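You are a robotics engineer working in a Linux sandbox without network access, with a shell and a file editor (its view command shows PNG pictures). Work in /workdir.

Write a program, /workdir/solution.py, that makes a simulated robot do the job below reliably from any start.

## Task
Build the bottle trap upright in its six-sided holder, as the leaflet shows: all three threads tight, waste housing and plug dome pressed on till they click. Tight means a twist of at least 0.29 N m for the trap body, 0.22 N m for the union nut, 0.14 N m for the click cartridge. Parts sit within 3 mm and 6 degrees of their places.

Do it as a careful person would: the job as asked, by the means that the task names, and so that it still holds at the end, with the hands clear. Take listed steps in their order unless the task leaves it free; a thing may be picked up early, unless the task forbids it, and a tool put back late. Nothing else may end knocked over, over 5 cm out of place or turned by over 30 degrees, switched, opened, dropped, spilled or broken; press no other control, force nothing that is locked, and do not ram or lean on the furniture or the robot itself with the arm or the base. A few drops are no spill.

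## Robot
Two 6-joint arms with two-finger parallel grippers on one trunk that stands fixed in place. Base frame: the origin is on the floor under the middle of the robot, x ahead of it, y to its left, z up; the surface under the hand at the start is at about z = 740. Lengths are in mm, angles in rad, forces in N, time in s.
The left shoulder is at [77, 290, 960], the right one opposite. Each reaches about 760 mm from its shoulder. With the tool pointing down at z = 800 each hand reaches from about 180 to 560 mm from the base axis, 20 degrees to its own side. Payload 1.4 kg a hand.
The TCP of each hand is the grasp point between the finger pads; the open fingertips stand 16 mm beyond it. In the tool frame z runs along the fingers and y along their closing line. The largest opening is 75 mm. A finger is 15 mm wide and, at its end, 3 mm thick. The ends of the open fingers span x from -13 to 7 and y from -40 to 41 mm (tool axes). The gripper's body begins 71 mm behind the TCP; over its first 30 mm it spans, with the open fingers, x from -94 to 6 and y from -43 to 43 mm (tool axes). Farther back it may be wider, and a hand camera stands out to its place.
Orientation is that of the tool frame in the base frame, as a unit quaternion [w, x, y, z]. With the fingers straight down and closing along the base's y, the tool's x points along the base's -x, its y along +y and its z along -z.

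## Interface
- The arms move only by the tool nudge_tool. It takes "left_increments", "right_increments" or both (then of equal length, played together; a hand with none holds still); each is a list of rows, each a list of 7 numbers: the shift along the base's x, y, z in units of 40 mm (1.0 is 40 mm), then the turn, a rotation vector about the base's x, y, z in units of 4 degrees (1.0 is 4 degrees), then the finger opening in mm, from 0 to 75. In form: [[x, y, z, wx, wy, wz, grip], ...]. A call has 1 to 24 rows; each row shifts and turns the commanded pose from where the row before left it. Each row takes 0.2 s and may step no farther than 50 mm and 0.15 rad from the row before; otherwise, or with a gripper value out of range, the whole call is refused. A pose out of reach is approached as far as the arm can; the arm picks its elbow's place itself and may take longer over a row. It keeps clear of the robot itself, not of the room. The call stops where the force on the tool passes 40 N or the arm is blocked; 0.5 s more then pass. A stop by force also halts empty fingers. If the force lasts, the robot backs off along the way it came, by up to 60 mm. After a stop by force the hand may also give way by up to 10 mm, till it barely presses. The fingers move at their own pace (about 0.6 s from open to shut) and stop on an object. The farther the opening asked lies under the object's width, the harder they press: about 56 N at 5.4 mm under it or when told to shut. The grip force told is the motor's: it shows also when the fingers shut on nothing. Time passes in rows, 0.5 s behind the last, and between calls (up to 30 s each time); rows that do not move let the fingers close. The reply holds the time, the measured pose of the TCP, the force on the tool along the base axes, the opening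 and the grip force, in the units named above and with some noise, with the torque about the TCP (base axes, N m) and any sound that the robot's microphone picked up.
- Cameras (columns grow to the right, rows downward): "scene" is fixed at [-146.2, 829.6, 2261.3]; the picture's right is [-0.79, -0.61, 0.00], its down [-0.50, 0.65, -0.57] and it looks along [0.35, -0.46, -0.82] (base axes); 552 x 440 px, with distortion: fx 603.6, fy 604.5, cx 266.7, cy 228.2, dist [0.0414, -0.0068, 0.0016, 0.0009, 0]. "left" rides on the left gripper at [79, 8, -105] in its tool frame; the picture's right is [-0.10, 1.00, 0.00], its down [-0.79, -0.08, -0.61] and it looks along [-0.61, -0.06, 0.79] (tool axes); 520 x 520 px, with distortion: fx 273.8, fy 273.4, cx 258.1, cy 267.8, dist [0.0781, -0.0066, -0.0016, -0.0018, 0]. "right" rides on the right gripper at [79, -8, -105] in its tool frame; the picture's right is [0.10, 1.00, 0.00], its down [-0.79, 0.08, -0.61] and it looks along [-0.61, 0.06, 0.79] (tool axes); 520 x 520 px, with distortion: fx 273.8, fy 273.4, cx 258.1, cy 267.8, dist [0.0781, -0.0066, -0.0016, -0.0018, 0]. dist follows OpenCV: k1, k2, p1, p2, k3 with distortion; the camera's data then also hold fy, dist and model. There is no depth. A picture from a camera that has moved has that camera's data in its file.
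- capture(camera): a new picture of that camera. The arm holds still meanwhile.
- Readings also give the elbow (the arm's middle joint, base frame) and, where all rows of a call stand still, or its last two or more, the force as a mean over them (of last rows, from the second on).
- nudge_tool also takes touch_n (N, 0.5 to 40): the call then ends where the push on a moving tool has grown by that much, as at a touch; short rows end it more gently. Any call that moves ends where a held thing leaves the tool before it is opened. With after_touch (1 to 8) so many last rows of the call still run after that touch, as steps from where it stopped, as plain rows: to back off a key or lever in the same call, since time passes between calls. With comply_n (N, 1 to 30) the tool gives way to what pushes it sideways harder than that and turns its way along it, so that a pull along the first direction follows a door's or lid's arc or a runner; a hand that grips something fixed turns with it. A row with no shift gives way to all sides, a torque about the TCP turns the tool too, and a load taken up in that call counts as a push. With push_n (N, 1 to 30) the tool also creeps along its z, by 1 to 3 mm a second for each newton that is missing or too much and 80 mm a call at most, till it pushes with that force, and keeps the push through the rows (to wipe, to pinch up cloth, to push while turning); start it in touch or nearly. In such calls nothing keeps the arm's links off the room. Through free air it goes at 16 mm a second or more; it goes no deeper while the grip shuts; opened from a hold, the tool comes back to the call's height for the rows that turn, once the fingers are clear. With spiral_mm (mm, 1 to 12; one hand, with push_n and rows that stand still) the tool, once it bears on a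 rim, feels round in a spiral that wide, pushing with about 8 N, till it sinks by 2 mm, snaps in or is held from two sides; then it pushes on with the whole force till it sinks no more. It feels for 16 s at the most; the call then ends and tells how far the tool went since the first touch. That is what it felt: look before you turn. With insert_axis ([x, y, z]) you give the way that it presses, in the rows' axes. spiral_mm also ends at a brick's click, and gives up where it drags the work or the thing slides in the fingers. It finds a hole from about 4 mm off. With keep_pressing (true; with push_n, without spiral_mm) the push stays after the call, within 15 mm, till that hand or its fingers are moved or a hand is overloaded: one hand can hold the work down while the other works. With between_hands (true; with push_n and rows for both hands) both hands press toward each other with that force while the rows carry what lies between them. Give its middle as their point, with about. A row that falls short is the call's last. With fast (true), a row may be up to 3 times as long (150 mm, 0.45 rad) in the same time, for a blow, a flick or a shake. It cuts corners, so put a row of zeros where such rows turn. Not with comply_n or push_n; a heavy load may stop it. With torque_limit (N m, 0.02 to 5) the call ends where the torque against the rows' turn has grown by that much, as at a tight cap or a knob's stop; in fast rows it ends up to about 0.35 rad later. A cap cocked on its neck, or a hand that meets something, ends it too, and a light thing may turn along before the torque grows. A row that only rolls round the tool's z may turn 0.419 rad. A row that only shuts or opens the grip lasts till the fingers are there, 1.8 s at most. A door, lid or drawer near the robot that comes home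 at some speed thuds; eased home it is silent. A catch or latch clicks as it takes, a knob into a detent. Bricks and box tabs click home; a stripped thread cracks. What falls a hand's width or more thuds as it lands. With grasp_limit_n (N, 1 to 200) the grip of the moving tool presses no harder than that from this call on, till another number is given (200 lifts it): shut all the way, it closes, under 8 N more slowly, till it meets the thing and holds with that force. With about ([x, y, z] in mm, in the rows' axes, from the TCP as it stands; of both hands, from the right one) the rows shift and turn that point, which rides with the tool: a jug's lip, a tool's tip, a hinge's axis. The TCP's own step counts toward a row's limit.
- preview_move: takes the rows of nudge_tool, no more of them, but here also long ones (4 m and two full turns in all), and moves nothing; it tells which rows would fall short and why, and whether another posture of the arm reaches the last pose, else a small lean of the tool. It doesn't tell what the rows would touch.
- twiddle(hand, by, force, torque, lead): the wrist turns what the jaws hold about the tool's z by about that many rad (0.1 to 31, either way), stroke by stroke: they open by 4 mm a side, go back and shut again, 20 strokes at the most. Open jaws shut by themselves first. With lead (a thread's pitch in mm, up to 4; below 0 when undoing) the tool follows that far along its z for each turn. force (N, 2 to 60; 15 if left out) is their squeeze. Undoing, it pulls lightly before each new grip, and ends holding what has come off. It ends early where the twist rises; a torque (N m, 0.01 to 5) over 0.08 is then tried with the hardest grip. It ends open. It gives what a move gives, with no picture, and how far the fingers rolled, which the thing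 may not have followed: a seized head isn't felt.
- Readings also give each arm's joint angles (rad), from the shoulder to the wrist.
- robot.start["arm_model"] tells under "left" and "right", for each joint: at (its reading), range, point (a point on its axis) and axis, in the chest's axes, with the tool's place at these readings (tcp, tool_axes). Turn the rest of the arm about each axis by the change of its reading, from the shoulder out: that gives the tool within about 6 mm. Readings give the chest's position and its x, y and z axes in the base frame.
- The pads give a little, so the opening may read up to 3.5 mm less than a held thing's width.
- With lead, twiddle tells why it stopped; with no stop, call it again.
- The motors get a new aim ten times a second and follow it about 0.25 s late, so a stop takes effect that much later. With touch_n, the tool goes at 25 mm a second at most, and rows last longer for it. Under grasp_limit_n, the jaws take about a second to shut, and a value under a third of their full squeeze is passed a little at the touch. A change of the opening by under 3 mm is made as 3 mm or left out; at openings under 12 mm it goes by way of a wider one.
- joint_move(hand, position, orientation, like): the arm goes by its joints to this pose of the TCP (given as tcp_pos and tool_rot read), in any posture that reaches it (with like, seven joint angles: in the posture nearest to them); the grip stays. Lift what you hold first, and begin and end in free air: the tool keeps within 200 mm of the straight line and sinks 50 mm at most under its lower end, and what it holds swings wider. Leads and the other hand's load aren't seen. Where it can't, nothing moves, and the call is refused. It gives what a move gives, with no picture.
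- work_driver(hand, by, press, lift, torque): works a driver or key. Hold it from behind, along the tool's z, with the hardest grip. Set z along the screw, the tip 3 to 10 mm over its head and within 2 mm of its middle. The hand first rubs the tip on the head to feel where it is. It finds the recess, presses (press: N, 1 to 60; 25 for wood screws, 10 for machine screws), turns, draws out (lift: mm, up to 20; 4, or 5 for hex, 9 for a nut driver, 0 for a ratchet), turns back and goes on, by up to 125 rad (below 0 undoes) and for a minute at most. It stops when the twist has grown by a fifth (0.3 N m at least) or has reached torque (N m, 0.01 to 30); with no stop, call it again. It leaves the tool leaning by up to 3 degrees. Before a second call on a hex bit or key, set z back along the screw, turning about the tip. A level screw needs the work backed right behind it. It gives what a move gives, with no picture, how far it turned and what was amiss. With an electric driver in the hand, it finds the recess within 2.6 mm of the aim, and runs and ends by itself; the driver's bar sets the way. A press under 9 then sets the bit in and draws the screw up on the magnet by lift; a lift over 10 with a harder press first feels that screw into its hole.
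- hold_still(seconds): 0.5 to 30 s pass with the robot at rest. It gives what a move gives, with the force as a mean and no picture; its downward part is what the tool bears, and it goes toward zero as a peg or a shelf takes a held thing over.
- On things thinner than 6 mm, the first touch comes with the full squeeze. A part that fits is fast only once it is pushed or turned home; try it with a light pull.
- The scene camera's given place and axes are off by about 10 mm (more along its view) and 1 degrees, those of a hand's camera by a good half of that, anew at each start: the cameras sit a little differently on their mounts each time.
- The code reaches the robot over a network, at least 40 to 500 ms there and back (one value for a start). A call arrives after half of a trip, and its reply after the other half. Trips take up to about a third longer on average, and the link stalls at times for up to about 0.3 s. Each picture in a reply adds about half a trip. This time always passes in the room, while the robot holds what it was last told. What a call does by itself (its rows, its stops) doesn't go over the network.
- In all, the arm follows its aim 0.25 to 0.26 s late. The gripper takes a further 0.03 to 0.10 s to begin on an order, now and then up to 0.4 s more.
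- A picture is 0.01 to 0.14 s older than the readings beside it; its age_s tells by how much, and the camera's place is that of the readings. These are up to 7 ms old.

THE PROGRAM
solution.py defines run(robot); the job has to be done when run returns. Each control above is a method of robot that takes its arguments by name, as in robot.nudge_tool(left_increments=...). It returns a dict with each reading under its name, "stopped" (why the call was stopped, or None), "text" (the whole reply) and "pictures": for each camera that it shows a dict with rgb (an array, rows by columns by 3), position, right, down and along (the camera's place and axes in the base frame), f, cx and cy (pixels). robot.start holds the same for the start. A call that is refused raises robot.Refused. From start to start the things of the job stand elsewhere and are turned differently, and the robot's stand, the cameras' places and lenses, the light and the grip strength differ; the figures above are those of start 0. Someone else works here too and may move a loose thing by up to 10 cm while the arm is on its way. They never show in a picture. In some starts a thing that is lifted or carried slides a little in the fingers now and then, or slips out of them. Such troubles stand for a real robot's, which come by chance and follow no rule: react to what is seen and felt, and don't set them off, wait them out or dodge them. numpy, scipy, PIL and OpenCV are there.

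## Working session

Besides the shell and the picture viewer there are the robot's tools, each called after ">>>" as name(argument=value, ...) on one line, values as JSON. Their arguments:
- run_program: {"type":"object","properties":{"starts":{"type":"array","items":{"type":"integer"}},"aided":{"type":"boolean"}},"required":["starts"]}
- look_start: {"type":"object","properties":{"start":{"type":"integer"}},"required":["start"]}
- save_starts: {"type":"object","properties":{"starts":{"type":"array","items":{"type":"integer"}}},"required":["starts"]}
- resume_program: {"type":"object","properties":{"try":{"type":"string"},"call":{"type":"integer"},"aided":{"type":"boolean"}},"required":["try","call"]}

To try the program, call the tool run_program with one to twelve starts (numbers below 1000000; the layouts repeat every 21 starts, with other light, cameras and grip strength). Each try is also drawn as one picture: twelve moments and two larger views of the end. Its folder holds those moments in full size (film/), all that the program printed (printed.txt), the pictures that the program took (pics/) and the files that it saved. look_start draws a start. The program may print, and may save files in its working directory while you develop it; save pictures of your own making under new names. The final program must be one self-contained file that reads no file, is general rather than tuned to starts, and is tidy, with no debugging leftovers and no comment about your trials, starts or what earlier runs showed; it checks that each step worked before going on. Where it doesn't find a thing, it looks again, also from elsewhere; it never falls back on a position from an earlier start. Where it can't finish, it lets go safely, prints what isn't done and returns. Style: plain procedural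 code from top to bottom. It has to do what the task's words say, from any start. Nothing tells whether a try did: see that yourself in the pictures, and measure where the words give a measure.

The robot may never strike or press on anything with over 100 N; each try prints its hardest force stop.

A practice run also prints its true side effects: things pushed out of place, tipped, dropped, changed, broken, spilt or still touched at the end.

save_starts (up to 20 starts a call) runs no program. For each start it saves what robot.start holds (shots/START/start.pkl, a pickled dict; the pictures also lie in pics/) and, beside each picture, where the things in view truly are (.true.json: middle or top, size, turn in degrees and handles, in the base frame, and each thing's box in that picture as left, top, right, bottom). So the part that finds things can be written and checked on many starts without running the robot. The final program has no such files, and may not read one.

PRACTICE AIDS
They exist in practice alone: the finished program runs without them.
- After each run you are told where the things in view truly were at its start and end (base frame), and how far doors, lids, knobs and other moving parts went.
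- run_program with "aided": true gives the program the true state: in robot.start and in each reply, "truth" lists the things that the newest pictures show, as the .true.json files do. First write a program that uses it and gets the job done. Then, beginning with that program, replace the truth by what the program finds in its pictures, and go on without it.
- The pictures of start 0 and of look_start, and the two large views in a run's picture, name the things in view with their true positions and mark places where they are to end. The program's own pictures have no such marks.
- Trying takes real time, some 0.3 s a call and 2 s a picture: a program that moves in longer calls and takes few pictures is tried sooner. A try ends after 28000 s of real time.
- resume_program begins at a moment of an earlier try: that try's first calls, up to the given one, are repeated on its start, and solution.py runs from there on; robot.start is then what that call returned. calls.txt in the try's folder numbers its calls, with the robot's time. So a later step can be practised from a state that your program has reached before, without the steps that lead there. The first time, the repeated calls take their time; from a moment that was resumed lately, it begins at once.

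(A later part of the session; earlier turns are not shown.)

```bash
cd /workdir/dev && ls -la && wc -l src/*.py
```

```text
total 13916
drwxr-xr-x 3 agent agent    4096 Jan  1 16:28 .
drwxr-xr-x 7 agent agent    4096 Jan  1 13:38 ..
-rw-r--r-- 1 agent agent 2507741 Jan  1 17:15 a.png
-rw-r--r-- 1 agent agent  694827 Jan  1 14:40 a1.png
-rw-r--r-- 1 agent agent  743076 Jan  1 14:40 a3.png
-rw-r--r-- 1 agent agent  660150 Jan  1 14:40 a4.png
-rw-r--r-- 1 agent agent  838023 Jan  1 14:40 a8.png
-rw-r--r-- 1 agent agent 1809573 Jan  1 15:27 b.png
-rw-r--r-- 1 agent agent    3300 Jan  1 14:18 ba1.pkl
-rw-r--r-- 1 agent agent    5198 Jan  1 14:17 ba1.py
-rwxr-xr-x 1 agent agent     355 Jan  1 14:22 build.sh
-rw-r--r-- 1 agent agent  278179 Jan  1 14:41 c1.pkl
-rw-r--r-- 1 agent agent     919 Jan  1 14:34 c1.py
-rw-r--r-- 1 agent agent    3049 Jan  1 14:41 c2.py
-rw-r--r-- 1 agent agent    2579 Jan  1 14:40 c3.py
-rw-r--r-- 1 agent agent    6404 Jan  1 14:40 c3_1.pkl
-rw-r--r-- 1 agent agent    6074 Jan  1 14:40 c3_3.pkl
-rw-r--r-- 1 agent agent    7034 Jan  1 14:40 c3_4.pkl
-rw-r--r-- 1 agent agent    7712 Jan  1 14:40 c3_8.pkl
-rw-r--r-- 1 agent agent    1057 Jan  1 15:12 c4.py
-rw-r--r-- 1 agent agent    1478 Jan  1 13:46 cam.py
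-rw-r--r-- 1 agent agent   62872 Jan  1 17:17 core.py
-rw-r--r-- 1 agent agent    2644 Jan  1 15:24 dbg.py
-rw-r--r-- 1 agent agent    2658 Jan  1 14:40 dimba.py
-rw-r--r-- 1 agent agent     109 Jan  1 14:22 dv.py
-rw-r--r-- 1 agent agent    1978 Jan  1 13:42 e1.py
-rw-r--r-- 1 agent agent    2306 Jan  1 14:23 e2.py
-rw-r--r-- 1 agent agent    1440 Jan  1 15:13 e3.py
-rw-r--r-- 1 agent agent     289 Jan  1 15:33 e4.py
-rw-r--r-- 1 agent agent     179 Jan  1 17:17 e5.py
-rw-r--r-- 1 agent agent    1168 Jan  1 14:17 edge.py
-rw-r--r-- 1 agent agent    1757 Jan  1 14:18 em1.py
-rw-r--r-- 1 agent agent     483 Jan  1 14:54 f1.py
-rw-r--r-- 1 agent agent    1732 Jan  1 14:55 f2.py
-rw-r--r-- 1 agent agent   13459 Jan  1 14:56 f3.pkl
-rw-r--r-- 1 agent agent    1760 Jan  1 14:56 f3.py
-rw-r--r-- 1 agent agent   13897 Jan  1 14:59 f4.pkl
-rw-r--r-- 1 agent agent    1868 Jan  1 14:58 f4.py
-rw-r--r-- 1 agent agent     986 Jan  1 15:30 g1.py
-rw-r--r-- 1 agent agent    1846 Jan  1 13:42 kin.py
-rw-r--r-- 1 agent agent     843 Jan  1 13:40 leaf.py
-rw-r--r-- 1 agent agent    4492 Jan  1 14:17 lib.py
-rw-r--r-- 1 agent agent 1906615 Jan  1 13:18 m0.png
-rw-r--r-- 1 agent agent 1935133 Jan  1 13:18 m12.png
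-rw-r--r-- 1 agent agent  755568 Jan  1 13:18 m18.png
-rw-r--r-- 1 agent agent 1755886 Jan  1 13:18 m6.png
-rw-r--r-- 1 agent agent     430 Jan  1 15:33 ms.py
-rw-r--r-- 1 agent agent    3056 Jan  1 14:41 o1.txt
-rw-r--r-- 1 agent agent    3076 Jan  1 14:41 o2.txt
-rw-r--r-- 1 agent agent     453 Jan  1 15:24 p1.py
-rw-r--r-- 1 agent agent    3941 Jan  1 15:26 p2.py
-rw-r--r-- 1 agent agent    2099 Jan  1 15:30 p3.py
drwxr-xr-x 2 agent agent    4096 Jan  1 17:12 src
-rw-r--r-- 1 agent agent     248 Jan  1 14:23 t1.py
-rw-r--r-- 1 agent agent     655 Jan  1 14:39 t2.py
-rw-r--r-- 1 agent agent     774 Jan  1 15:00 t3.py
-rw-r--r-- 1 agent agent     433 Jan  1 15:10 t4.py
-rw-r--r-- 1 agent agent   17544 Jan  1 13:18 truth.txt
-rw-r--r-- 1 agent agent    1145 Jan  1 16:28 w1.py
-rw-r--r-- 1 agent agent    9504 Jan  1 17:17 xcommon.py
   91 src/10_math.py
  115 src/20_arm.py
  170 src/30_move.py
  218 src/40_see.py
   49 src/45_shapes.py
   67 src/46_parts.py
  131 src/50_fixed.py
   39 src/55_world.py
  133 src/60_cal.py
  100 src/70_grasp.py
  150 src/75_handle.py
   24 src/85_screw.py
 1287 total
```

```bash
cd /workdir/dev && cat src/10_math.py src/20_arm.py src/30_move.py
```

```text
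"""Builds the bottle trap in its holder, step by step as the leaflet shows.

Lengths are in mm, angles in rad. A pose is a pair (place, rotation matrix) in the base frame.
"""
from types import SimpleNamespace

import cv2
import numpy as np
from scipy.spatial.distance import cdist
from scipy.spatial.transform import Rotation

TABLE = 740.0
SIDE = {"left": 1.0, "right": -1.0}
OTHER = {"left": "right", "right": "left"}
UP = np.array([0.0, 0.0, 1.0])
DOWN = np.diag([-1.0, 1.0, -1.0])
DEG = np.pi / 180

S = SimpleNamespace()  # what the program knows about the robot and the table


class Trouble(Exception):
    """A step did not work out."""


# ---------------------------------------------------------------- geometry

def rx(a):
    c, s = np.cos(a), np.sin(a)
    return np.array([[1, 0, 0], [0, c, -s], [0, s, c]])


def ry(a):
    c, s = np.cos(a), np.sin(a)
    return np.array([[c, 0, s], [0, 1, 0], [-s, 0, c]])


def rz(a):
    c, s = np.cos(a), np.sin(a)
    return np.array([[c, -s, 0], [s, c, 0], [0, 0, 1]])


def turn(vector):
    return cv2.Rodrigues(np.asarray(vector, float))[0]


def turn_vector(R):
    return Rotation.from_matrix(R).as_rotvec()


def norm(v):
    return np.linalg.norm(v, axis=-1)


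def unit(v):
    return v / np.maximum(norm(v), 1e-9)[..., None]


def wrap(a, period=2 * np.pi):
    return (a + period / 2) % period - period / 2


def bearing(v):
    return np.arctan2(v[1], v[0])


def level(a):
    return np.array([np.cos(a), np.sin(a), 0.0])


def swing(a, b):
    """The shortest turn that takes direction a to direction b."""
    axis = np.cross(a, b)
    return turn(unit(axis) * np.arctan2(norm(axis), a @ b))


def compose(a, b):
    return a[0] + a[1] @ b[0], a[1] @ b[1]


def invert(a):
    return -a[1].T @ a[0], a[1].T


def place(pose, points):
    return np.asarray(points, float) @ pose[1].T + pose[0]


def tool(heading, tilt):
    """Fingers closing level, leaning from straight down toward the heading."""
    return rz(heading) @ ry(-tilt) @ DOWN
# ---------------------------------------------------------------- the arms

JOINT_LOW = np.array([-2.58, -1.53, 0.36, -1.535, 0.035, -2.059])
JOINT_HIGH = np.array([2.58, 2.05, 3.05, 1.535, 3.106, 2.059])
UPPER_ARM, FOREARM, FOREARM_BEND = 264.0, 252.24, 0.2402
WRIST_TO_TCP = np.array([44.0, 0.0, 166.3])
# An arm's errors: joint offsets, give under weight, play of the wrist joints, the camera's mount, the arm's foot.
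OFFSETS, GIVE, PLAY, MOUNT, FOOT = slice(0, 6), slice(6, 11), slice(11, 14), slice(14, 20), slice(20, 25)
ERROR_USUAL = np.r_[[0] * 6, 0, 0.1, 0.3, 0.3, 0.3, 0.1, 0.1, 0.3, [0] * 11] * DEG
ERROR_SPREAD = np.r_[np.array([2, 2, 2, 3, 3, 3, 0.1, 0.1, 0.3, 0.5, 0.5, 0.07, 0.07, 0.2]) * DEG,
                     5.5, 3.5, 5.5, [0.35 * DEG] * 3, 2, 2, 2, 0.5 * DEG, 0.5 * DEG]


def shoulder(hand):
    return np.array([60.0, 300.0 * SIDE[hand], 960.0])


def links(hand, q):
    """The places of shoulder, elbow, forearm's end and wrist, and the tool's pose."""
    s = SIDE[hand]
    column = rz(-s * q[0])
    upper = column @ ry(q[1])
    fore = upper @ ry(q[2] - np.pi / 2)
    wrist = fore @ ry(q[3] - np.pi / 2)
    R = wrist @ rx(s * (q[4] - np.pi / 2)) @ rz(s * q[5]) @ DOWN
    steps = [shoulder(hand) + 20 * column[:, 0], UPPER_ARM * upper[:, 2], fore @ [245, 0, 60], -74 * wrist[:, 2]]
    points = np.cumsum(steps, 0)
    return points, (points[3] + R @ WRIST_TO_TCP, R)


def forward(hand, q):
    return links(hand, q)[1]


def inverse(hand, pose, loose=False):
    """The joint angles for a tool pose; None beyond the arm's length, unless loose."""
    s = SIDE[hand]
    wrist = pose[0] - pose[1] @ WRIST_TO_TCP - shoulder(hand)
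    column = bearing(wrist)
    M = rz(-column) @ pose[1] @ DOWN
    pitch = np.arctan2(M[0, 2], M[2, 2])
    x = np.hypot(wrist[0], wrist[1]) - 20 + 74 * np.sin(pitch)
    z = wrist[2] + 74 * np.cos(pitch)
    c = (x * x + z * z - UPPER_ARM ** 2 - FOREARM ** 2) / (2 * UPPER_ARM * FOREARM)
    if abs(c) > 1 and not loose:
        return None
    bend = np.arccos(np.clip(c, -1, 1))
    q1 = np.arctan2(x, z) - np.arctan2(FOREARM * np.sin(bend), UPPER_ARM + FOREARM * np.cos(bend))
    q2 = bend + FOREARM_BEND
    return np.array([-s * column, q1, q2, pitch - q1 - q2 + np.pi,
                     np.pi / 2 - s * np.arcsin(np.clip(M[1, 2], -1, 1)), s * np.arctan2(M[1, 0], M[1, 1])])


def weight_torques(hand, q):
    """Roughly what the arm's own weight puts on its joints, in N m."""
    s = SIDE[hand]
    points, pose = links(hand, q)
    across = rz(-s * q[0])[:, 1]
    masses = [(1.47, (points[0] + points[1]) / 2), (0.98, (points[1] + points[2]) / 2),
              (0.47, (points[2] + points[3]) / 2), (0.40, points[3]), (0.75, place(pose, [-36, 0, -100]))]
    axes = [across, across, across, s * unit(np.cross(across, -pose[1][:, 2])), -s * pose[1][:, 2]]
    pivots = [points[0], points[1], points[2], points[3], points[3]]
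    torques = [0.0]
    for k, (axis, pivot) in enumerate(zip(axes, pivots)):
        lever = sum(m * (at - pivot) for m, at in masses[k:])
        torques.append(0.00981 * (lever[0] * axis[1] - lever[1] * axis[0]))
    return np.array(torques)


def joint_errors(torques, errors):
    play = np.r_[0, 0, 0, errors[PLAY]] * np.tanh(torques / 0.05)
    return errors[OFFSETS] + np.r_[0, errors[GIVE]] * torques + play


def foot_error(hand, errors):
    R = turn([*errors[FOOT][3:], 0])
    return errors[FOOT][:3] + shoulder(hand) - R @ shoulder(hand), R


def real_pose(hand, q, errors, torques=None):
    """Where the tool really is when the motors read these angles."""
    torques = weight_torques(hand, q) if torques is None else torques
    return compose(foot_error(hand, errors), forward(hand, q + joint_errors(torques, errors)))


def true_pose(hand, read):
    return real_pose(hand, inverse(hand, read, loose=True), S.errors[hand])


def motor_joints(hand, pose):
    """The motor angles that really put the tool at this pose."""
    errors = S.errors[hand]
    real = inverse(hand, compose(invert(foot_error(hand, errors)), pose), loose=True)
    q = real - errors[OFFSETS]
    for _ in range(2):
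        q = real - joint_errors(weight_torques(hand, q), errors)
    return q


def slack(hand, pose):
    """How far the nearest joint is from its limit at this pose; negative out of reach."""
    q = inverse(hand, pose)
    if q is None:
        return -1.0
    stretch = q[2] - JOINT_LOW[2]
    q = q - S.errors[hand][OFFSETS]
    return min((q - JOINT_LOW).min(), (JOINT_HIGH - q).min(), stretch)


def mount(hand, errors=None):
    """The hand camera's pose in the tool frame, as built or with an arm's errors."""
    s = SIDE[hand]
    at = np.array([79.2, 7.75 * s, -104.8])
    R = turn([-0.4966, -0.5473, 1.6019] if s > 0 else [-0.5334, -0.4838, 1.4153])
    return (at, R) if errors is None else (at + errors[MOUNT][:3], turn(errors[MOUNT][3:]) @ R)
# ---------------------------------------------------------------- keeping clear of things

# Balls (x, y, z, radius) that cover a shut finger and the rest of the hand, in the tool frame.
FINGER_BALLS = np.array([[4.5, 1.5, 13.5, 2], [-3, 1.5, 13.5, 2], [4, 2.3, 6, 2.6], [-10, 2, 6, 2.4], [4, 2.8, -3, 3], [-18, 2.8, -3, 3],
                         [3, 4, -12, 4], [-11, 4, -12, 4], [-25, 4, -12, 4], [1, 7, -26, 7], [-17, 7, -26, 7], [-36, 7, -26, 7],
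                         [-2, 11, -42, 10], [-26, 11, -42, 10], [-50, 11, -42, 10],
                         [-5, 13, -60, 13], [-36, 13, -60, 13], [-64, 13, -60, 13], [-84, 13, -70, 13]])
HAND_BALLS = np.array([[x, y, -82, 16] for x in (-9, -44, -80) for y in (-30, 0, 30)]
                      + [[-44, 0, -115, 36], [-44, 0, -160, 38], [-44, 0, -200, 40], [-90, 0, -190, 38]]
                      + [[10, 0, -122, 10], [35, 0, -120, 10], [60, 0, -117, 10]])


def hand_balls(hand, gap):
    cameras = [[*(lens - 12 * axes[:, 2]), 15] for lens, axes in (mount(hand), mount(hand, S.errors[hand]))]
    return np.vstack([(FINGER_BALLS + [0, gap / 2, 0, 0]) * [1, side, 1, 1] for side in (1, -1)] + [HAND_BALLS, cameras])


def arm_balls(hand, pose, balls):
    """Balls that ride with the tool, put into the base frame, and those of the forearm."""
    joints = links(hand, inverse(hand, pose, loose=True))[0]
    forearm = np.c_[np.linspace(joints[1], joints[2], 5), [40] * 5]
    return np.vstack([np.c_[place(pose, balls[:, :3]), balls[:, 3]], forearm])


def surroundings(blocks, table=True):
    """A function that tells how near some balls come to the table or to blocks (pose, half size, rounded or not)."""
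    middles, axes = np.array([b[0][0] for b in blocks], float), np.array([b[0][1] for b in blocks])
    halves, rounded = np.array([b[1] for b in blocks], float), np.array([b[2] for b in blocks])

    def nearest(balls):
        out = np.abs((balls[:, :3] - middles[:, None]) @ axes)
        out[rounded, :, 0], out[rounded, :, 1] = norm(out[rounded, :, :2]), 0
        out -= halves[:, None]
        distance = (norm(np.maximum(out, 0)) + np.minimum(out.max(-1), 0)).min(0)
        return ((np.minimum(distance, balls[:, 2] - TABLE) if table else distance) - balls[:, 3]).min()
    return nearest


def room_for(hand):
    """A function that tells how near the arm, with what it holds, comes to anything at a pose of its tool."""
    other = OTHER[hand]
    its_balls = arm_balls(other, aim(other), hand_balls(other, S.grip[other]))
    own = np.vstack([hand_balls(hand, S.gap[hand]), S.load[hand]])
    nearest = surroundings(obstacles())

    def room(pose):
        balls = arm_balls(hand, pose, own)
        return min(nearest(balls), (cdist(balls[:, :3], its_balls[:, :3]) - its_balls[:, 3] - balls[:, 3:]).min() - 15)
    return room


# ---------------------------------------------------------------- moving

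def read_pose(reply, hand):
    w, x, y, z = reply[hand + "_tool_rot"]
    return np.array(reply[hand + "_tcp_pos"], float), Rotation.from_quat([x, y, z, w]).as_matrix()


def note(reply):
    S.reply = reply
    for hand in SIDE:
        S.read[hand] = read_pose(reply, hand)
        S.gap[hand] = reply[hand + "_finger_gap"]
    return reply


def here(hand):
    return true_pose(hand, S.read[hand])


def aim(hand):
    return true_pose(hand, S.command[hand])


def send(hand, path, **options):
    """Plays a path of motor poses with the grip that is set; gives the last reply."""
    for first in range(0, len(path), 24):
        rows = []
        for pose in path[first:first + 24]:
            before = S.command[hand]
            rows.append([*((pose[0] - before[0]) / 40), *(turn_vector(pose[1] @ before[1].T) / (4 * DEG)), S.grip[hand]])
            S.command[hand] = pose
        reply = note(S.robot.nudge_tool(**{hand + "_increments": np.array(rows).tolist()}, **options))
        if reply["stopped"] or "out of reach" in reply["text"]:
            S.command[hand] = S.read[hand]
            break
    return reply


def joint_steps(hand, start, goal, step=35.0):
    """Motor angles along the way from one posture to another, a row apart."""
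    probe = [forward(hand, start + (goal - start) * u) for u in np.linspace(0, 1, 7)]
    length = 6 * max(max(norm(b[0] - a[0]) / step, norm(turn_vector(b[1] @ a[1].T)) / 0.125)
                     for a, b in zip(probe, probe[1:]))
    return np.linspace(start, goal, int(length) + 2)[1:]


def line_steps(start, goal, step):
    """Poses along the straight way from one pose to another."""
    shift, turning = goal[0] - start[0], turn_vector(goal[1] @ start[1].T)
    rows = int(max(norm(shift) / step, norm(turning) / 0.1)) + 1
    return [(start[0] + shift * k / rows, turn(turning * k / rows) @ start[1]) for k in range(1, rows + 1)]


def follow(hand, poses, **options):
    return send(hand, [forward(hand, motor_joints(hand, pose)) for pose in poses], **options)


def go_straight(hand, pose, step=15.0, **options):
    return follow(hand, line_steps(aim(hand), pose, step), **options)


def shift_by(hand, shift, step=15.0, **options):
    at, R = aim(hand)
    return go_straight(hand, (at + shift, R), step, **options)


def set_grip(hand, opening, **options):
    S.grip[hand] = float(np.clip(opening, 0, 75))
    return send(hand, [S.command[hand]], **options)


def find_way(hand, start, goal):
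    """Postures that lead from one to another clear of everything, or None."""
    room_at = room_for(hand)

    def room(q):
        return room_at(real_pose(hand, q, S.errors[hand]))

    def free(a, b):
        return all(room(q) + 2 > min(25, *(there + 0.3 * norm(forward(hand, q)[0] - at) for there, at in ends))
                   for q in joint_steps(hand, a, b, 20))

    ends = [(room(q), forward(hand, q)[0]) for q in (start, goal)]
    if free(start, goal):
        return [goal]
    random = np.random.default_rng(0)
    for spread in (0.25, 0.5, 0.8):
        stops = [np.clip(start + u * (goal - start) + spread * (random.normal(size=6) * 0.6 + [0, -0.8, 0, 0, 0, 0]),
                         JOINT_LOW + 0.1, JOINT_HIGH - 0.1) for u in np.linspace(0, 1, 30)]
        stops = sorted((q for q in stops if room(q) > 30), key=lambda q: norm(q - start) + norm(q - goal))
        first, last = [], []
        for stop in stops:
            first += [stop] * free(start, stop)
            last += [stop] * free(stop, goal)
            if first and last and first[-1] is last[-1]:
                return [stop, goal]
        for a, b in sorted(((a, b) for a in first for b in last), key=lambda ab: norm(ab[0] - ab[1]))[:12]:
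            if free(a, b):
                return [a, b, goal]
    return None


def travel(hand, pose):
    """Takes the hand to a pose by a way that is clear."""
    q = inverse(hand, S.command[hand], loose=True)
    way = find_way(hand, q, motor_joints(hand, pose))
    if way is None:
        raise Trouble(f"no clear way for the {hand} hand")
    path = []
    for stop in way:
        path += [forward(hand, step) for step in joint_steps(hand, q, stop)]
        q = stop
    reply = send(hand, path)
    if reply["stopped"] or norm(here(hand)[0] - pose[0]) > 20:
        raise Trouble(f"the {hand} hand was stopped on its way")


def park(hand):
    travel(hand, (np.array([215, 470 * SIDE[hand], 1010.0]), tool(0.8 * SIDE[hand], 0.3)))
```

```bash
cd /workdir/dev && cat src/40_see.py src/45_shapes.py src/46_parts.py
```

```text
# ---------------------------------------------------------------- pictures

# A shut finger in the tool frame: its outline as the hand's camera sees it, and convex pieces that cover it.
FINGER = np.array([[-43.1, 1.8, -28.8], [-18.4, 0.23, -0.3], [-4.4, 0.05, 14.8], [5.7, 0.23, 15.4],
                   [6.8, 2.47, 14.9], [6.8, 7.4, -12.3], [6.95, 22.5, -48.8]])
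GRIPPER_PIECES = [np.vstack([FINGER[1:6], [[6.8, 0.6, -12.3], [-29, 0.9, -12.3]]]),
                  np.vstack([FINGER[[0, 5, 6]], [[6.8, 0.6, -12.3], [-29, 0.9, -12.3], [7, 25, -75], [7, 2, -75], [-75, 2, -60]]]),
                  np.array([[7, 25, -60], [7, -40, -60], [40, 25, -110], [40, -40, -110], [-80, 25, -60], [-80, -40, -60]])]
FINGERS, COVERED = 1, 2  # marks for what hides a pixel


def make_view(picture, hand=None):
    """A picture with its camera's true pose and the colour planes in which edges are sought."""
    u, _, vt = np.linalg.svd(np.array([picture["right"], picture["down"], picture["along"]], float).T)
    view = SimpleNamespace(lens=picture, rgb=picture["rgb"], hand=hand, pose=(np.array(picture["position"], float), u @ vt))
    red, green, blue = np.moveaxis(16 * np.sqrt(view.rgb.astype(np.float32) + 4), 2, 0)
    planes = np.dstack([(red + green + blue) / 3, 1.5 * (red - green), 0.4 * (red + green) - 0.8 * blue])
    view.planes = cv2.GaussianBlur(planes, (0, 0), 0.6)
    view.hidden, view.edges = np.zeros(view.rgb.shape[:2], np.uint8), {}
    if hand:
        view.read = compose(view.pose, invert(mount(hand)))
        view.gap = S.gap[hand]
        locate_view(view)
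    return view


def locate_view(view):
    view.tool = true_pose(view.hand, view.read)
    view.pose = compose(view.tool, mount(view.hand, S.errors[view.hand]))
    view.hidden = np.zeros_like(view.hidden)
    for piece, mark in zip(GRIPPER_PIECES, (FINGERS, FINGERS, COVERED)):
        for side in (1, -1):
            hide(view, place(view.tool, (piece + [0, view.gap / 2, 0]) * [1, side, 1]), mark)


def hide_hand(view, hand, point):
    """Marks where the other hand's fingers stand in front of a point."""
    for side in (1, -1):
        pieces = [place(here(hand), (piece + [0, S.gap[hand] / 2, 0]) * [1, side, 1]) for piece in GRIPPER_PIECES]
        if norm((pieces[0][1] - view.pose[0])[:2]) < norm((point - view.pose[0])[:2]) + 5:
            for piece in pieces:
                hide(view, piece, COVERED, 3)


def hide(view, corners, mark, margin=2):
    """Marks the part of the picture that a convex thing covers."""
    between = (corners[:, None] + corners[None]).reshape(-1, 3) / 2
    uv = np.clip(pixels(view, between), -3000, 3000)
    hull = cv2.convexHull(np.round(uv).astype(np.int32))
    cv2.fillConvexPoly(view.hidden, hull, mark)
    cv2.polylines(view.hidden, [hull], True, mark, 2 * margin)


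def look(camera):
    picture = S.robot.capture(camera=camera)["pictures"][camera]
    return make_view(picture, camera if camera in SIDE else None)


def lens_pixels(lens, points):
    depth = np.maximum(points[..., 2], 1e-3)
    x, y = points[..., 0] / depth, points[..., 1] / depth
    k1, k2, p1, p2 = lens.get("dist", [0] * 4)[:4]
    r2 = np.minimum(x * x + y * y, 4)
    k = 1 + k1 * r2 + k2 * r2 * r2
    return np.stack([lens["f"] * (x * k + 2 * p1 * x * y + p2 * (r2 + 2 * x * x)) + lens["cx"],
                     lens.get("fy", lens["f"]) * (y * k + p1 * (r2 + 2 * y * y) + 2 * p2 * x * y) + lens["cy"]], -1)


def pixels(view, points):
    return lens_pixels(view.lens, (np.asarray(points, float) - view.pose[0]) @ view.pose[1])


def rays(view, uv):
    lens = view.lens
    uv = np.asarray(uv, float)
    points = np.concatenate([(uv - [lens["cx"], lens["cy"]]) / lens["f"], np.ones(uv.shape[:-1] + (1,))], -1)
    for _ in range(12):
        points[..., :2] += 0.85 * (uv - lens_pixels(lens, points)) / lens["f"]
    return points @ view.pose[1].T


def sample(image, uv, blend=cv2.INTER_LINEAR):
    """The image at a grid or list of pixel places; zero outside."""
    uv = np.clip(uv, -9, 9999).astype(np.float32)
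    if uv.ndim == 2:
        return sample(image, uv[None], blend)[0]
    return cv2.remap(image, uv[..., 0], uv[..., 1], blend)


def in_sight(view, uv, between=False):
    """Which pixel places are in the picture and not hidden; the fingers don't hide what is between them."""
    height, width = view.hidden.shape
    within = (uv.min(-1) > 4) & (uv[..., 0] < width - 5) & (uv[..., 1] < height - 5)
    return within & (sample(view.hidden, uv, cv2.INTER_NEAREST) <= FINGERS * between)


def trace(view, outline, pose):
    """An outline's points that a picture shows: in space, in pixels, their normals, and if they lie between the fingers."""
    points, tangents = outline(place(invert(pose), view.pose[0]))
    points = np.vstack([place(pose, points), view.pose[0] - view.pose[1][:, 2]])
    between = np.abs((points - view.tool[0]) @ view.tool[1][:, 1]) < view.gap / 2 + 1 if view.hand else np.zeros(len(points), bool)
    uv = pixels(view, points)
    seen = in_sight(view, uv, between) & ((points - view.pose[0]) @ view.pose[1][:, 2] > 20)
    along = unit(pixels(view, points[seen] + 0.05 * tangents[seen[:-1]] @ pose[1].T) - uv[seen])
    return points[seen], uv[seen], along[:, ::-1] * [-1, 1], between[seen]


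def find_edges(view, uv, normals, reach, colour=None, between=np.zeros(1, bool)):
    """For each point, how far along its normal the best edge lies, and how clear that edge is."""
    steps = np.arange(-reach - 1.5, reach + 1.51, 0.5)
    lines = uv[:, None] + steps[None, :, None] * normals[:, None]
    along = (normals[:, ::-1] * [1, -1])[:, None]
    profile = sum(sample(view.planes, lines + k * along) for k in (-1, 0, 1)) / 3
    change = profile[:, 2:] - profile[:, :-2]
    slope = norm(change) if colour is None else np.maximum(change @ colour, 0)
    steps = steps[1:-1]
    middle = slope[:, 1:-1]
    peak = (middle >= slope[:, :-2]) & (middle > slope[:, 2:]) & in_sight(view, lines[:, 2:-2], between[:, None])
    merit = peak * np.minimum(middle, 25) ** 0.7 * np.exp(-0.5 * (steps[1:-1] / (0.6 * reach)) ** 2)
    best = merit.argmax(1) + 1
    a, b, c = (slope[np.arange(len(uv)), best + k] for k in (-1, 0, 1))
    found = merit.max(1) > 0
    offset = steps[best] + 0.25 * (a - c) / np.minimum(a - 2 * b + c, -1e-6)
    return np.where(found, offset, 0), found * np.clip((b - 1.5) / 8, 0, 1)


def edge_terms(view, outline, pose, reach, colour=None):
    """An outline's misses in a picture, their weights, and how a shift and turn of the pose changes them."""
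    points, uv, normals, between = trace(view, outline, pose)
    if not len(points):
        return np.zeros(0), np.zeros(0), np.zeros((0, 6))
    misses, weights = find_edges(view, uv, normals, reach, colour, between)
    shift = np.stack([((pixels(view, points + 0.05 * e) - uv) * normals).sum(1) / 0.05 for e in np.eye(3)], 1)
    return misses, weights, np.hstack([shift, np.cross(points - pose[0], shift)])


def fit_pose(views, outline, pose, spread, reaches=(6, 4, 3, 2, 1.5), colour=None, centre=None):
    """Moves a thing's pose till its outline lies on the pictures' edges.

    spread tells how far the pose may stray from centre (the first pose if left out): three shifts and
    three turns in the base axes, or their covariance. The fit's support is the share of the outline found.
    """
    centre = pose if centre is None else centre
    spread = np.asarray(spread, float)
    prior = np.diag(spread ** -2.0) if spread.ndim == 1 else np.linalg.inv(spread)
    for reach in reaches:
        misses, weights, J = (np.concatenate(t) for t in zip(*(edge_terms(v, outline, pose, reach, colour) for v in views)))
        strayed = np.r_[pose[0] - centre[0], turn_vector(pose[1] @ centre[1].T)]
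        step = np.zeros(6)
        for scale in (reach, reach / 2, reach / 3, reach / 4):
            trust = weights / (1 + ((misses - J @ step) / scale) ** 2) ** 2 / max(reach / 2, 1.0) ** 2
            information = J.T @ (J * trust[:, None])
            step = np.linalg.solve(information + prior, J.T @ (trust * misses) - prior @ strayed)
        pose = pose[0] + step[:3], turn(step[3:]) @ pose[1]
    hits = np.sqrt(weights) * np.exp(-0.5 * ((misses - J @ step) / 0.6) ** 2)
    return SimpleNamespace(pose=pose, information=information, count=len(hits), support=hits.sum() / max(len(hits), 1),
                           strayed=(strayed + step) @ prior @ (strayed + step))


def edge_maps(view, blur):
    """How clear an edge there is at each pixel, for eight directions, stacked into one image; clutter counts against it."""
    if blur not in view.edges:
        gx, gy = (cv2.Sobel(view.planes, cv2.CV_32F, k, 1 - k, scale=1 / 8) for k in (1, 0))
        xx, xy, yy = (gx * gx).sum(2), (gx * gy).sum(2), (gy * gy).sum(2)
        angle = np.arctan2(2 * xy, xx - yy) / 2
        slope = np.sqrt(np.hypot(2 * xy, xx - yy))
        grid = np.dstack(np.meshgrid(*(np.arange(n, dtype=np.float32) for n in slope.shape[::-1])))
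        across = np.dstack([np.cos(angle), np.sin(angle)])
        crest = slope >= np.maximum(sample(slope, grid + across), sample(slope, grid - across))
        clear = crest * np.sqrt(np.clip((slope - 1.5) / 7, 0, 1))
        maps = [clear * np.cos(angle - k * np.pi / 8) ** 12 for k in range(8)]
        maps = [np.minimum(2.5 * blur * cv2.GaussianBlur(m, (0, 0), blur), 1) for m in np.float32(maps)]
        view.edges[blur] = np.vstack([m - 0.7 * cv2.blur(m, (21, 21)) for m in maps])
    return view.edges[blur]


def scan(view, outline, pose, shifts, blur=1.0):
    """For each shift of a thing, how much of its outline then lies on edges: the sum, and how many points show."""
    points, _, normals, between = trace(view, outline, pose)
    if not len(points):
        return np.zeros(len(shifts)), np.zeros(len(shifts))
    uv = pixels(view, np.float32(points[None] + shifts[:, None]))
    seen = in_sight(view, uv, between)
    uv[..., 1] += view.hidden.shape[0] * (np.round(np.arctan2(normals[:, 1], normals[:, 0]) * 8 / np.pi) % 8)
    return (sample(edge_maps(view, blur), uv) * seen).sum(1), seen.sum(1)


def peaks(scores, places, apart, count):
    """The indices of the best scores whose places lie apart."""
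    scores, found = np.array(scores, float), []
    while len(found) < count and scores.max() > -np.inf:
        found.append(scores.argmax())
        scores[norm(places - places[found[-1]]) < apart] = -np.inf
    return found


def locate(views, outline, pose, spread, within=5.0):
    """Finds a thing that lies within so many mm of a pose; spread is as for fit_pose."""
    sight = pose[0] - views[0].pose[0]
    step = max(1.4 * norm(sight) / views[0].lens["f"], within / (14 if len(views) == 1 else 7))
    axes = swing(views[0].pose[1][:, 2], unit(sight)) @ views[0].pose[1]
    across = np.arange(-int(within / step), int(within / step) + 1) * step
    along = np.array([-0.7, 0, 0.7]) * within if len(views) == 1 else across
    shifts = np.stack(np.meshgrid(across, across, along), -1).reshape(-1, 3) @ axes.T
    spread = np.asarray(spread, float)
    covariance = np.diag(spread ** 2) if spread.ndim == 1 else spread
    eyes = np.array([place(invert(pose), view.pose[0]) for view in views])
    shown = [outline(eye) for eye in eyes]

    def frozen(eye):
        return shown[norm(eyes - eye).argmin()]

    total, count = np.sum([scan(view, frozen, pose, shifts) for view in views], 0)
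    scores = total / max(count.max(), 1) - 0.01 * (shifts @ np.linalg.inv(covariance[:3, :3] + step ** 2 * np.eye(3)) * shifts).sum(1)
    reaches = (4, 3, 2, 1.5) if within > 2 else (2.5, 2, 1.5)
    fits = [fit_pose(views, frozen, (pose[0] + shifts[k], pose[1]), spread, reaches, centre=pose) for k in peaks(scores, shifts, 2.5 * step, 3)]
    best = max(fits, key=lambda fit: fit.support * min(fit.count / max(count.max(), 1) + 0.2, 1) - 0.01 * fit.strayed)
    return fit_pose(views, outline, best.pose, spread, (2, 1.5), centre=pose)
# ---------------------------------------------------------------- turned shapes

def turned(profile, pose=(np.zeros(3), np.eye(3))):
    """A solid of revolution from its profile: corners (radius, height, shows as a crease), counter-clockwise."""
    profile = np.array(profile, float)
    section = np.zeros((int(5 * profile[:, 1].max()) + 12, int(5 * profile[:, 0].max()) + 7), np.uint8)
    cv2.fillPoly(section, [np.round(80 * (profile[:, :2] + [0, 1])).astype(np.int32)], 1, shift=4)
    return SimpleNamespace(profile=profile, pose=pose, section=cv2.erode(section, np.ones((4, 4), np.uint8)))


def shifted(pieces, pose):
    return [SimpleNamespace(**{**vars(piece), "pose": compose(pose, piece.pose)}) for piece in pieces]


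def inside(pieces, points):
    found = np.zeros(points.shape[:-1], bool)
    for piece in pieces:
        local = (points - piece.pose[0]) @ piece.pose[1]
        uv = 5 * np.stack([np.hypot(local[..., 0], local[..., 1]), local[..., 2] + 1], -1)
        found |= sample(piece.section, uv, cv2.INTER_NEAREST) > 0
    return found


def turned_edges(piece, eye, spacing):
    """Points and directions along the rims and flanks of a turned piece that may show from the eye."""
    eye = place(invert(piece.pose), eye)
    toward, far = bearing(eye), np.hypot(*eye[:2])
    corners = piece.profile[:, :2]
    sides = np.roll(corners, -1, 0) - corners
    normals = unit(sides[:, ::-1] * [1, -1])
    points, tangents = [np.zeros((0, 3))], [np.zeros((0, 3))]
    for k, (radius, height, crease) in enumerate(piece.profile):
        if radius > 1:
            angles = np.linspace(-np.pi, np.pi, 2 * int(np.pi * radius / spacing) + 6, endpoint=False)
            sight = unit(np.c_[far * np.cos(angles) - radius, far * np.sin(angles), 0 * angles + eye[2] - height])[:, ::2]
            before, after = sight @ normals[k - 1], sight @ normals[k]
            rim = (before * after < 0) & (normals[k - 1] @ sides[k] < 0)
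            shows = rim | (np.minimum(before, after) > 0.12) & bool(crease)
            ways = np.c_[np.cos(angles + toward), np.sin(angles + toward), 0 * angles][shows]
            points.append(radius * ways + [0, 0, height])
            tangents.append(np.cross(UP, ways) * np.where(before > 0, -1, 1)[shows, None])
        if normals[k, 0] > 0.05 and norm(sides[k]) > 2.5:
            cosine = (radius - normals[k, 1] * (eye[2] - height) / normals[k, 0]) / max(far, 1e-6)
            count = int(norm(sides[k]) / spacing) + 1
            for side in (1, -1) if abs(cosine) < 1 else ():
                plane = np.array([level(toward + side * np.arccos(cosine)), UP])
                points.append((corners[k] + sides[k] * (np.arange(count)[:, None] + 0.5) / count) @ plane)
                tangents.append(np.tile(-side * unit(sides[k]) @ plane, (count, 1)))
    return place(piece.pose, np.vstack(points)), np.vstack(tangents) @ piece.pose[1].T
# ---------------------------------------------------------------- the parts, in the leaflet's order

def part(profile, grips, seat, squeeze, mate):
    """grips: (width, height that the fingertips go down to, distance from the axis); seat: its height in the trap; squeeze in N."""
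    return SimpleNamespace(pieces=[turned(profile)], grips=[(*grip, 0)[:3] for grip in grips], seat=seat, squeeze=squeeze, mate=mate,
                           height=max(corner[1] for corner in profile), radius=max(corner[0] for corner in profile))


PARTS = {
    "cup": part([(0, 0, 0), (22, 0, 0), (22, 14, 0), (28, 19, 0), (28, 44, 1), (24.45, 44, 0), (24.45, 57.3, 0), (23.5, 58, 0),
                 (21.25, 58, 1), (21.25, 15, 0), (0, 15, 0)], [(56, 24)], 8, 30, "holder"),
    "seal": part([(25.35, 1, 0), (26.1, 0, 0), (29, 0, 0), (30, 1, 0), (30, 3, 0), (29, 4, 0), (26.1, 4, 0), (25.35, 3, 0)],
                 [(4.6, -1.5, 27.7), (4.6, -1.5, -27.7)], 52, 12, "cup"),
    "body": part([(26.1, 0, 1), (29.7, 0, 1), (29.7, 14, 0), (28.1, 14, 0), (28.1, 53, 1), (25, 56, 1), (20.5, 56, 0), (20.5, 70, 0),
                  (19.5, 72, 0), (17.65, 72, 1), (17.65, 20, 0), (26.1, 20, 0)], [(41, 58), (60, 9)], 55.5, 40, "cup"),
    "tube": part([(14, 0, 0), (15.4, 0, 0), (16, 0.8, 0), (16, 99.2, 0), (15.4, 100, 0), (14, 100, 1)], [(32, 74)], 82, 30, "body"),
    "washer": part([(17.5, 0, 1), (19.1, 0, 1), (20.5, 8, 1), (16.4, 8, 1)], [(41, -2)], 127.5, 6, "tube"),
    "nut": part([(21.5, 0, 0), (25.8, 0, 1), (25.8, 21, 0), (24, 24, 1), (16.7, 24, 1), (16.7, 21, 0), (21.5, 21, 0)], [(52, 5)], 115, 30, "tube"),
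    "housing": part([(16.5, 0, 0), (21.1, 0, 1), (21.1, 19.3, 0), (24.1, 22, 0), (24.1, 40, 0), (29, 40, 0), (29, 44, 1), (21.5, 44, 0),
                     (21.5, 47.6, 0), (20.3, 49, 0), (18.65, 49, 1), (18.65, 20, 0), (0, 20, 0), (0, 19, 0), (16.5, 19, 0)], [(58, 33)], 164, 30, "tube"),
    "gasket": part([(22, 0, 0), (29, 0, 1), (29, 7, 0), (28, 8, 0), (22.8, 8, 0), (22, 7.2, 0)], [(7, 2.5, 25.5), (7, 2.5, -25.5)], 208, 12, "housing"),
    "strainer": part([(4.5, 0, 0), (16.3, 0, 0), (17.85, 1.5, 0), (17.85, 18, 0), (30, 18, 0), (29.25, 20.2, 1), (18, 22, 1),
                      (15.6, 18, 1), (15.6, 2, 0), (4.5, 2, 0)], [(60, 11)], 198, 25, "housing"),
    "cartridge": part([(0, 0, 0), (3, 0, 0), (3.75, 1, 0), (3.75, 18, 0), (10.9, 18, 1), (10.9, 50, 1), (4.1, 50, 0), (4.1, 57.3, 0),
                       (3.3, 58, 0), (0, 58, 0)], [(22, 40), (22, 30)], 182, 30, "strainer"),
    "dome": part([(0, 0, 0), (15, 0, 0), (15, 6.5, 0), (29, 6.5, 0), (29, 13.6, 1), (22, 17.9, 0), (12, 20.8, 0), (0, 22, 0)],
                 [(58, 2.5)], 232, 25, "cartridge"),
}
PARTS["body"].pieces.append(turned([(13.15, 20, 0), (15.8, 20, 0), (15.8, 47, 1), (13.15, 47, 1)], (np.array([0, 0, 35.0]), ry(np.pi / 2))))
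CUP_FOOT = 45.0, 14.0  # across flats, height


def foot_edges(eye):
    """The edges of the cup's six-sided foot that face the eye."""
    corners = hexagon(CUP_FOOT[0])
    points, tangents = prism_edges(corners, 0, CUP_FOOT[1], eye, 3, rim_only=True)
    heights = np.arange(1.0, CUP_FOOT[1], 1.5)
    upright = np.array([[*corner, z] for corner in corners for z in heights])
    low = points[:, 2] < 1
    return np.vstack([points[low], upright]), np.vstack([tangents[low], np.tile(UP, (len(upright), 1))])


def part_outline(name, others=(), pose=(np.zeros(3), np.eye(3)), anchor=0.0, spacing=3.0):
    """The outline of a part or the holder at a pose, less what it and other parts (name, pose) hide.

    It is given about the point at the height anchor on the part's axis.
    """
    pieces = PARTS[name].pieces if name in PARTS else []
    screens = [piece for other, at in others for piece in shifted(PARTS[other].pieces, compose(invert(pose), at))]

    def solid(points):
        found = inside([*pieces, *screens], points)
        if name == "cup":
            found |= (across_flats(points) < CUP_FOOT[0] - 0.6) & (np.abs(points[..., 2] - CUP_FOOT[1] / 2) < CUP_FOOT[1] / 2 - 0.2)
            if "holder" in S.fixed and norm((pose[0] - S.fixed["holder"][0])[:2]) < 20:
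                found |= holder_solid(place(compose(invert(S.fixed["holder"]), pose), points))
        return found

    def outline(eye):
        eye = eye + anchor * UP
        curves = [turned_edges(piece, eye, spacing) for piece in pieces] or [holder_outline(eye)]
        if name == "cup":
            above = curves[0][0][:, 2] > CUP_FOOT[1] + 0.5
            curves = [(curves[0][0][above], curves[0][1][above]), foot_edges(eye)]
        points, tangents = unhidden(curves, eye, solid, 100)
        return points - anchor * UP, tangents
    return outline
```

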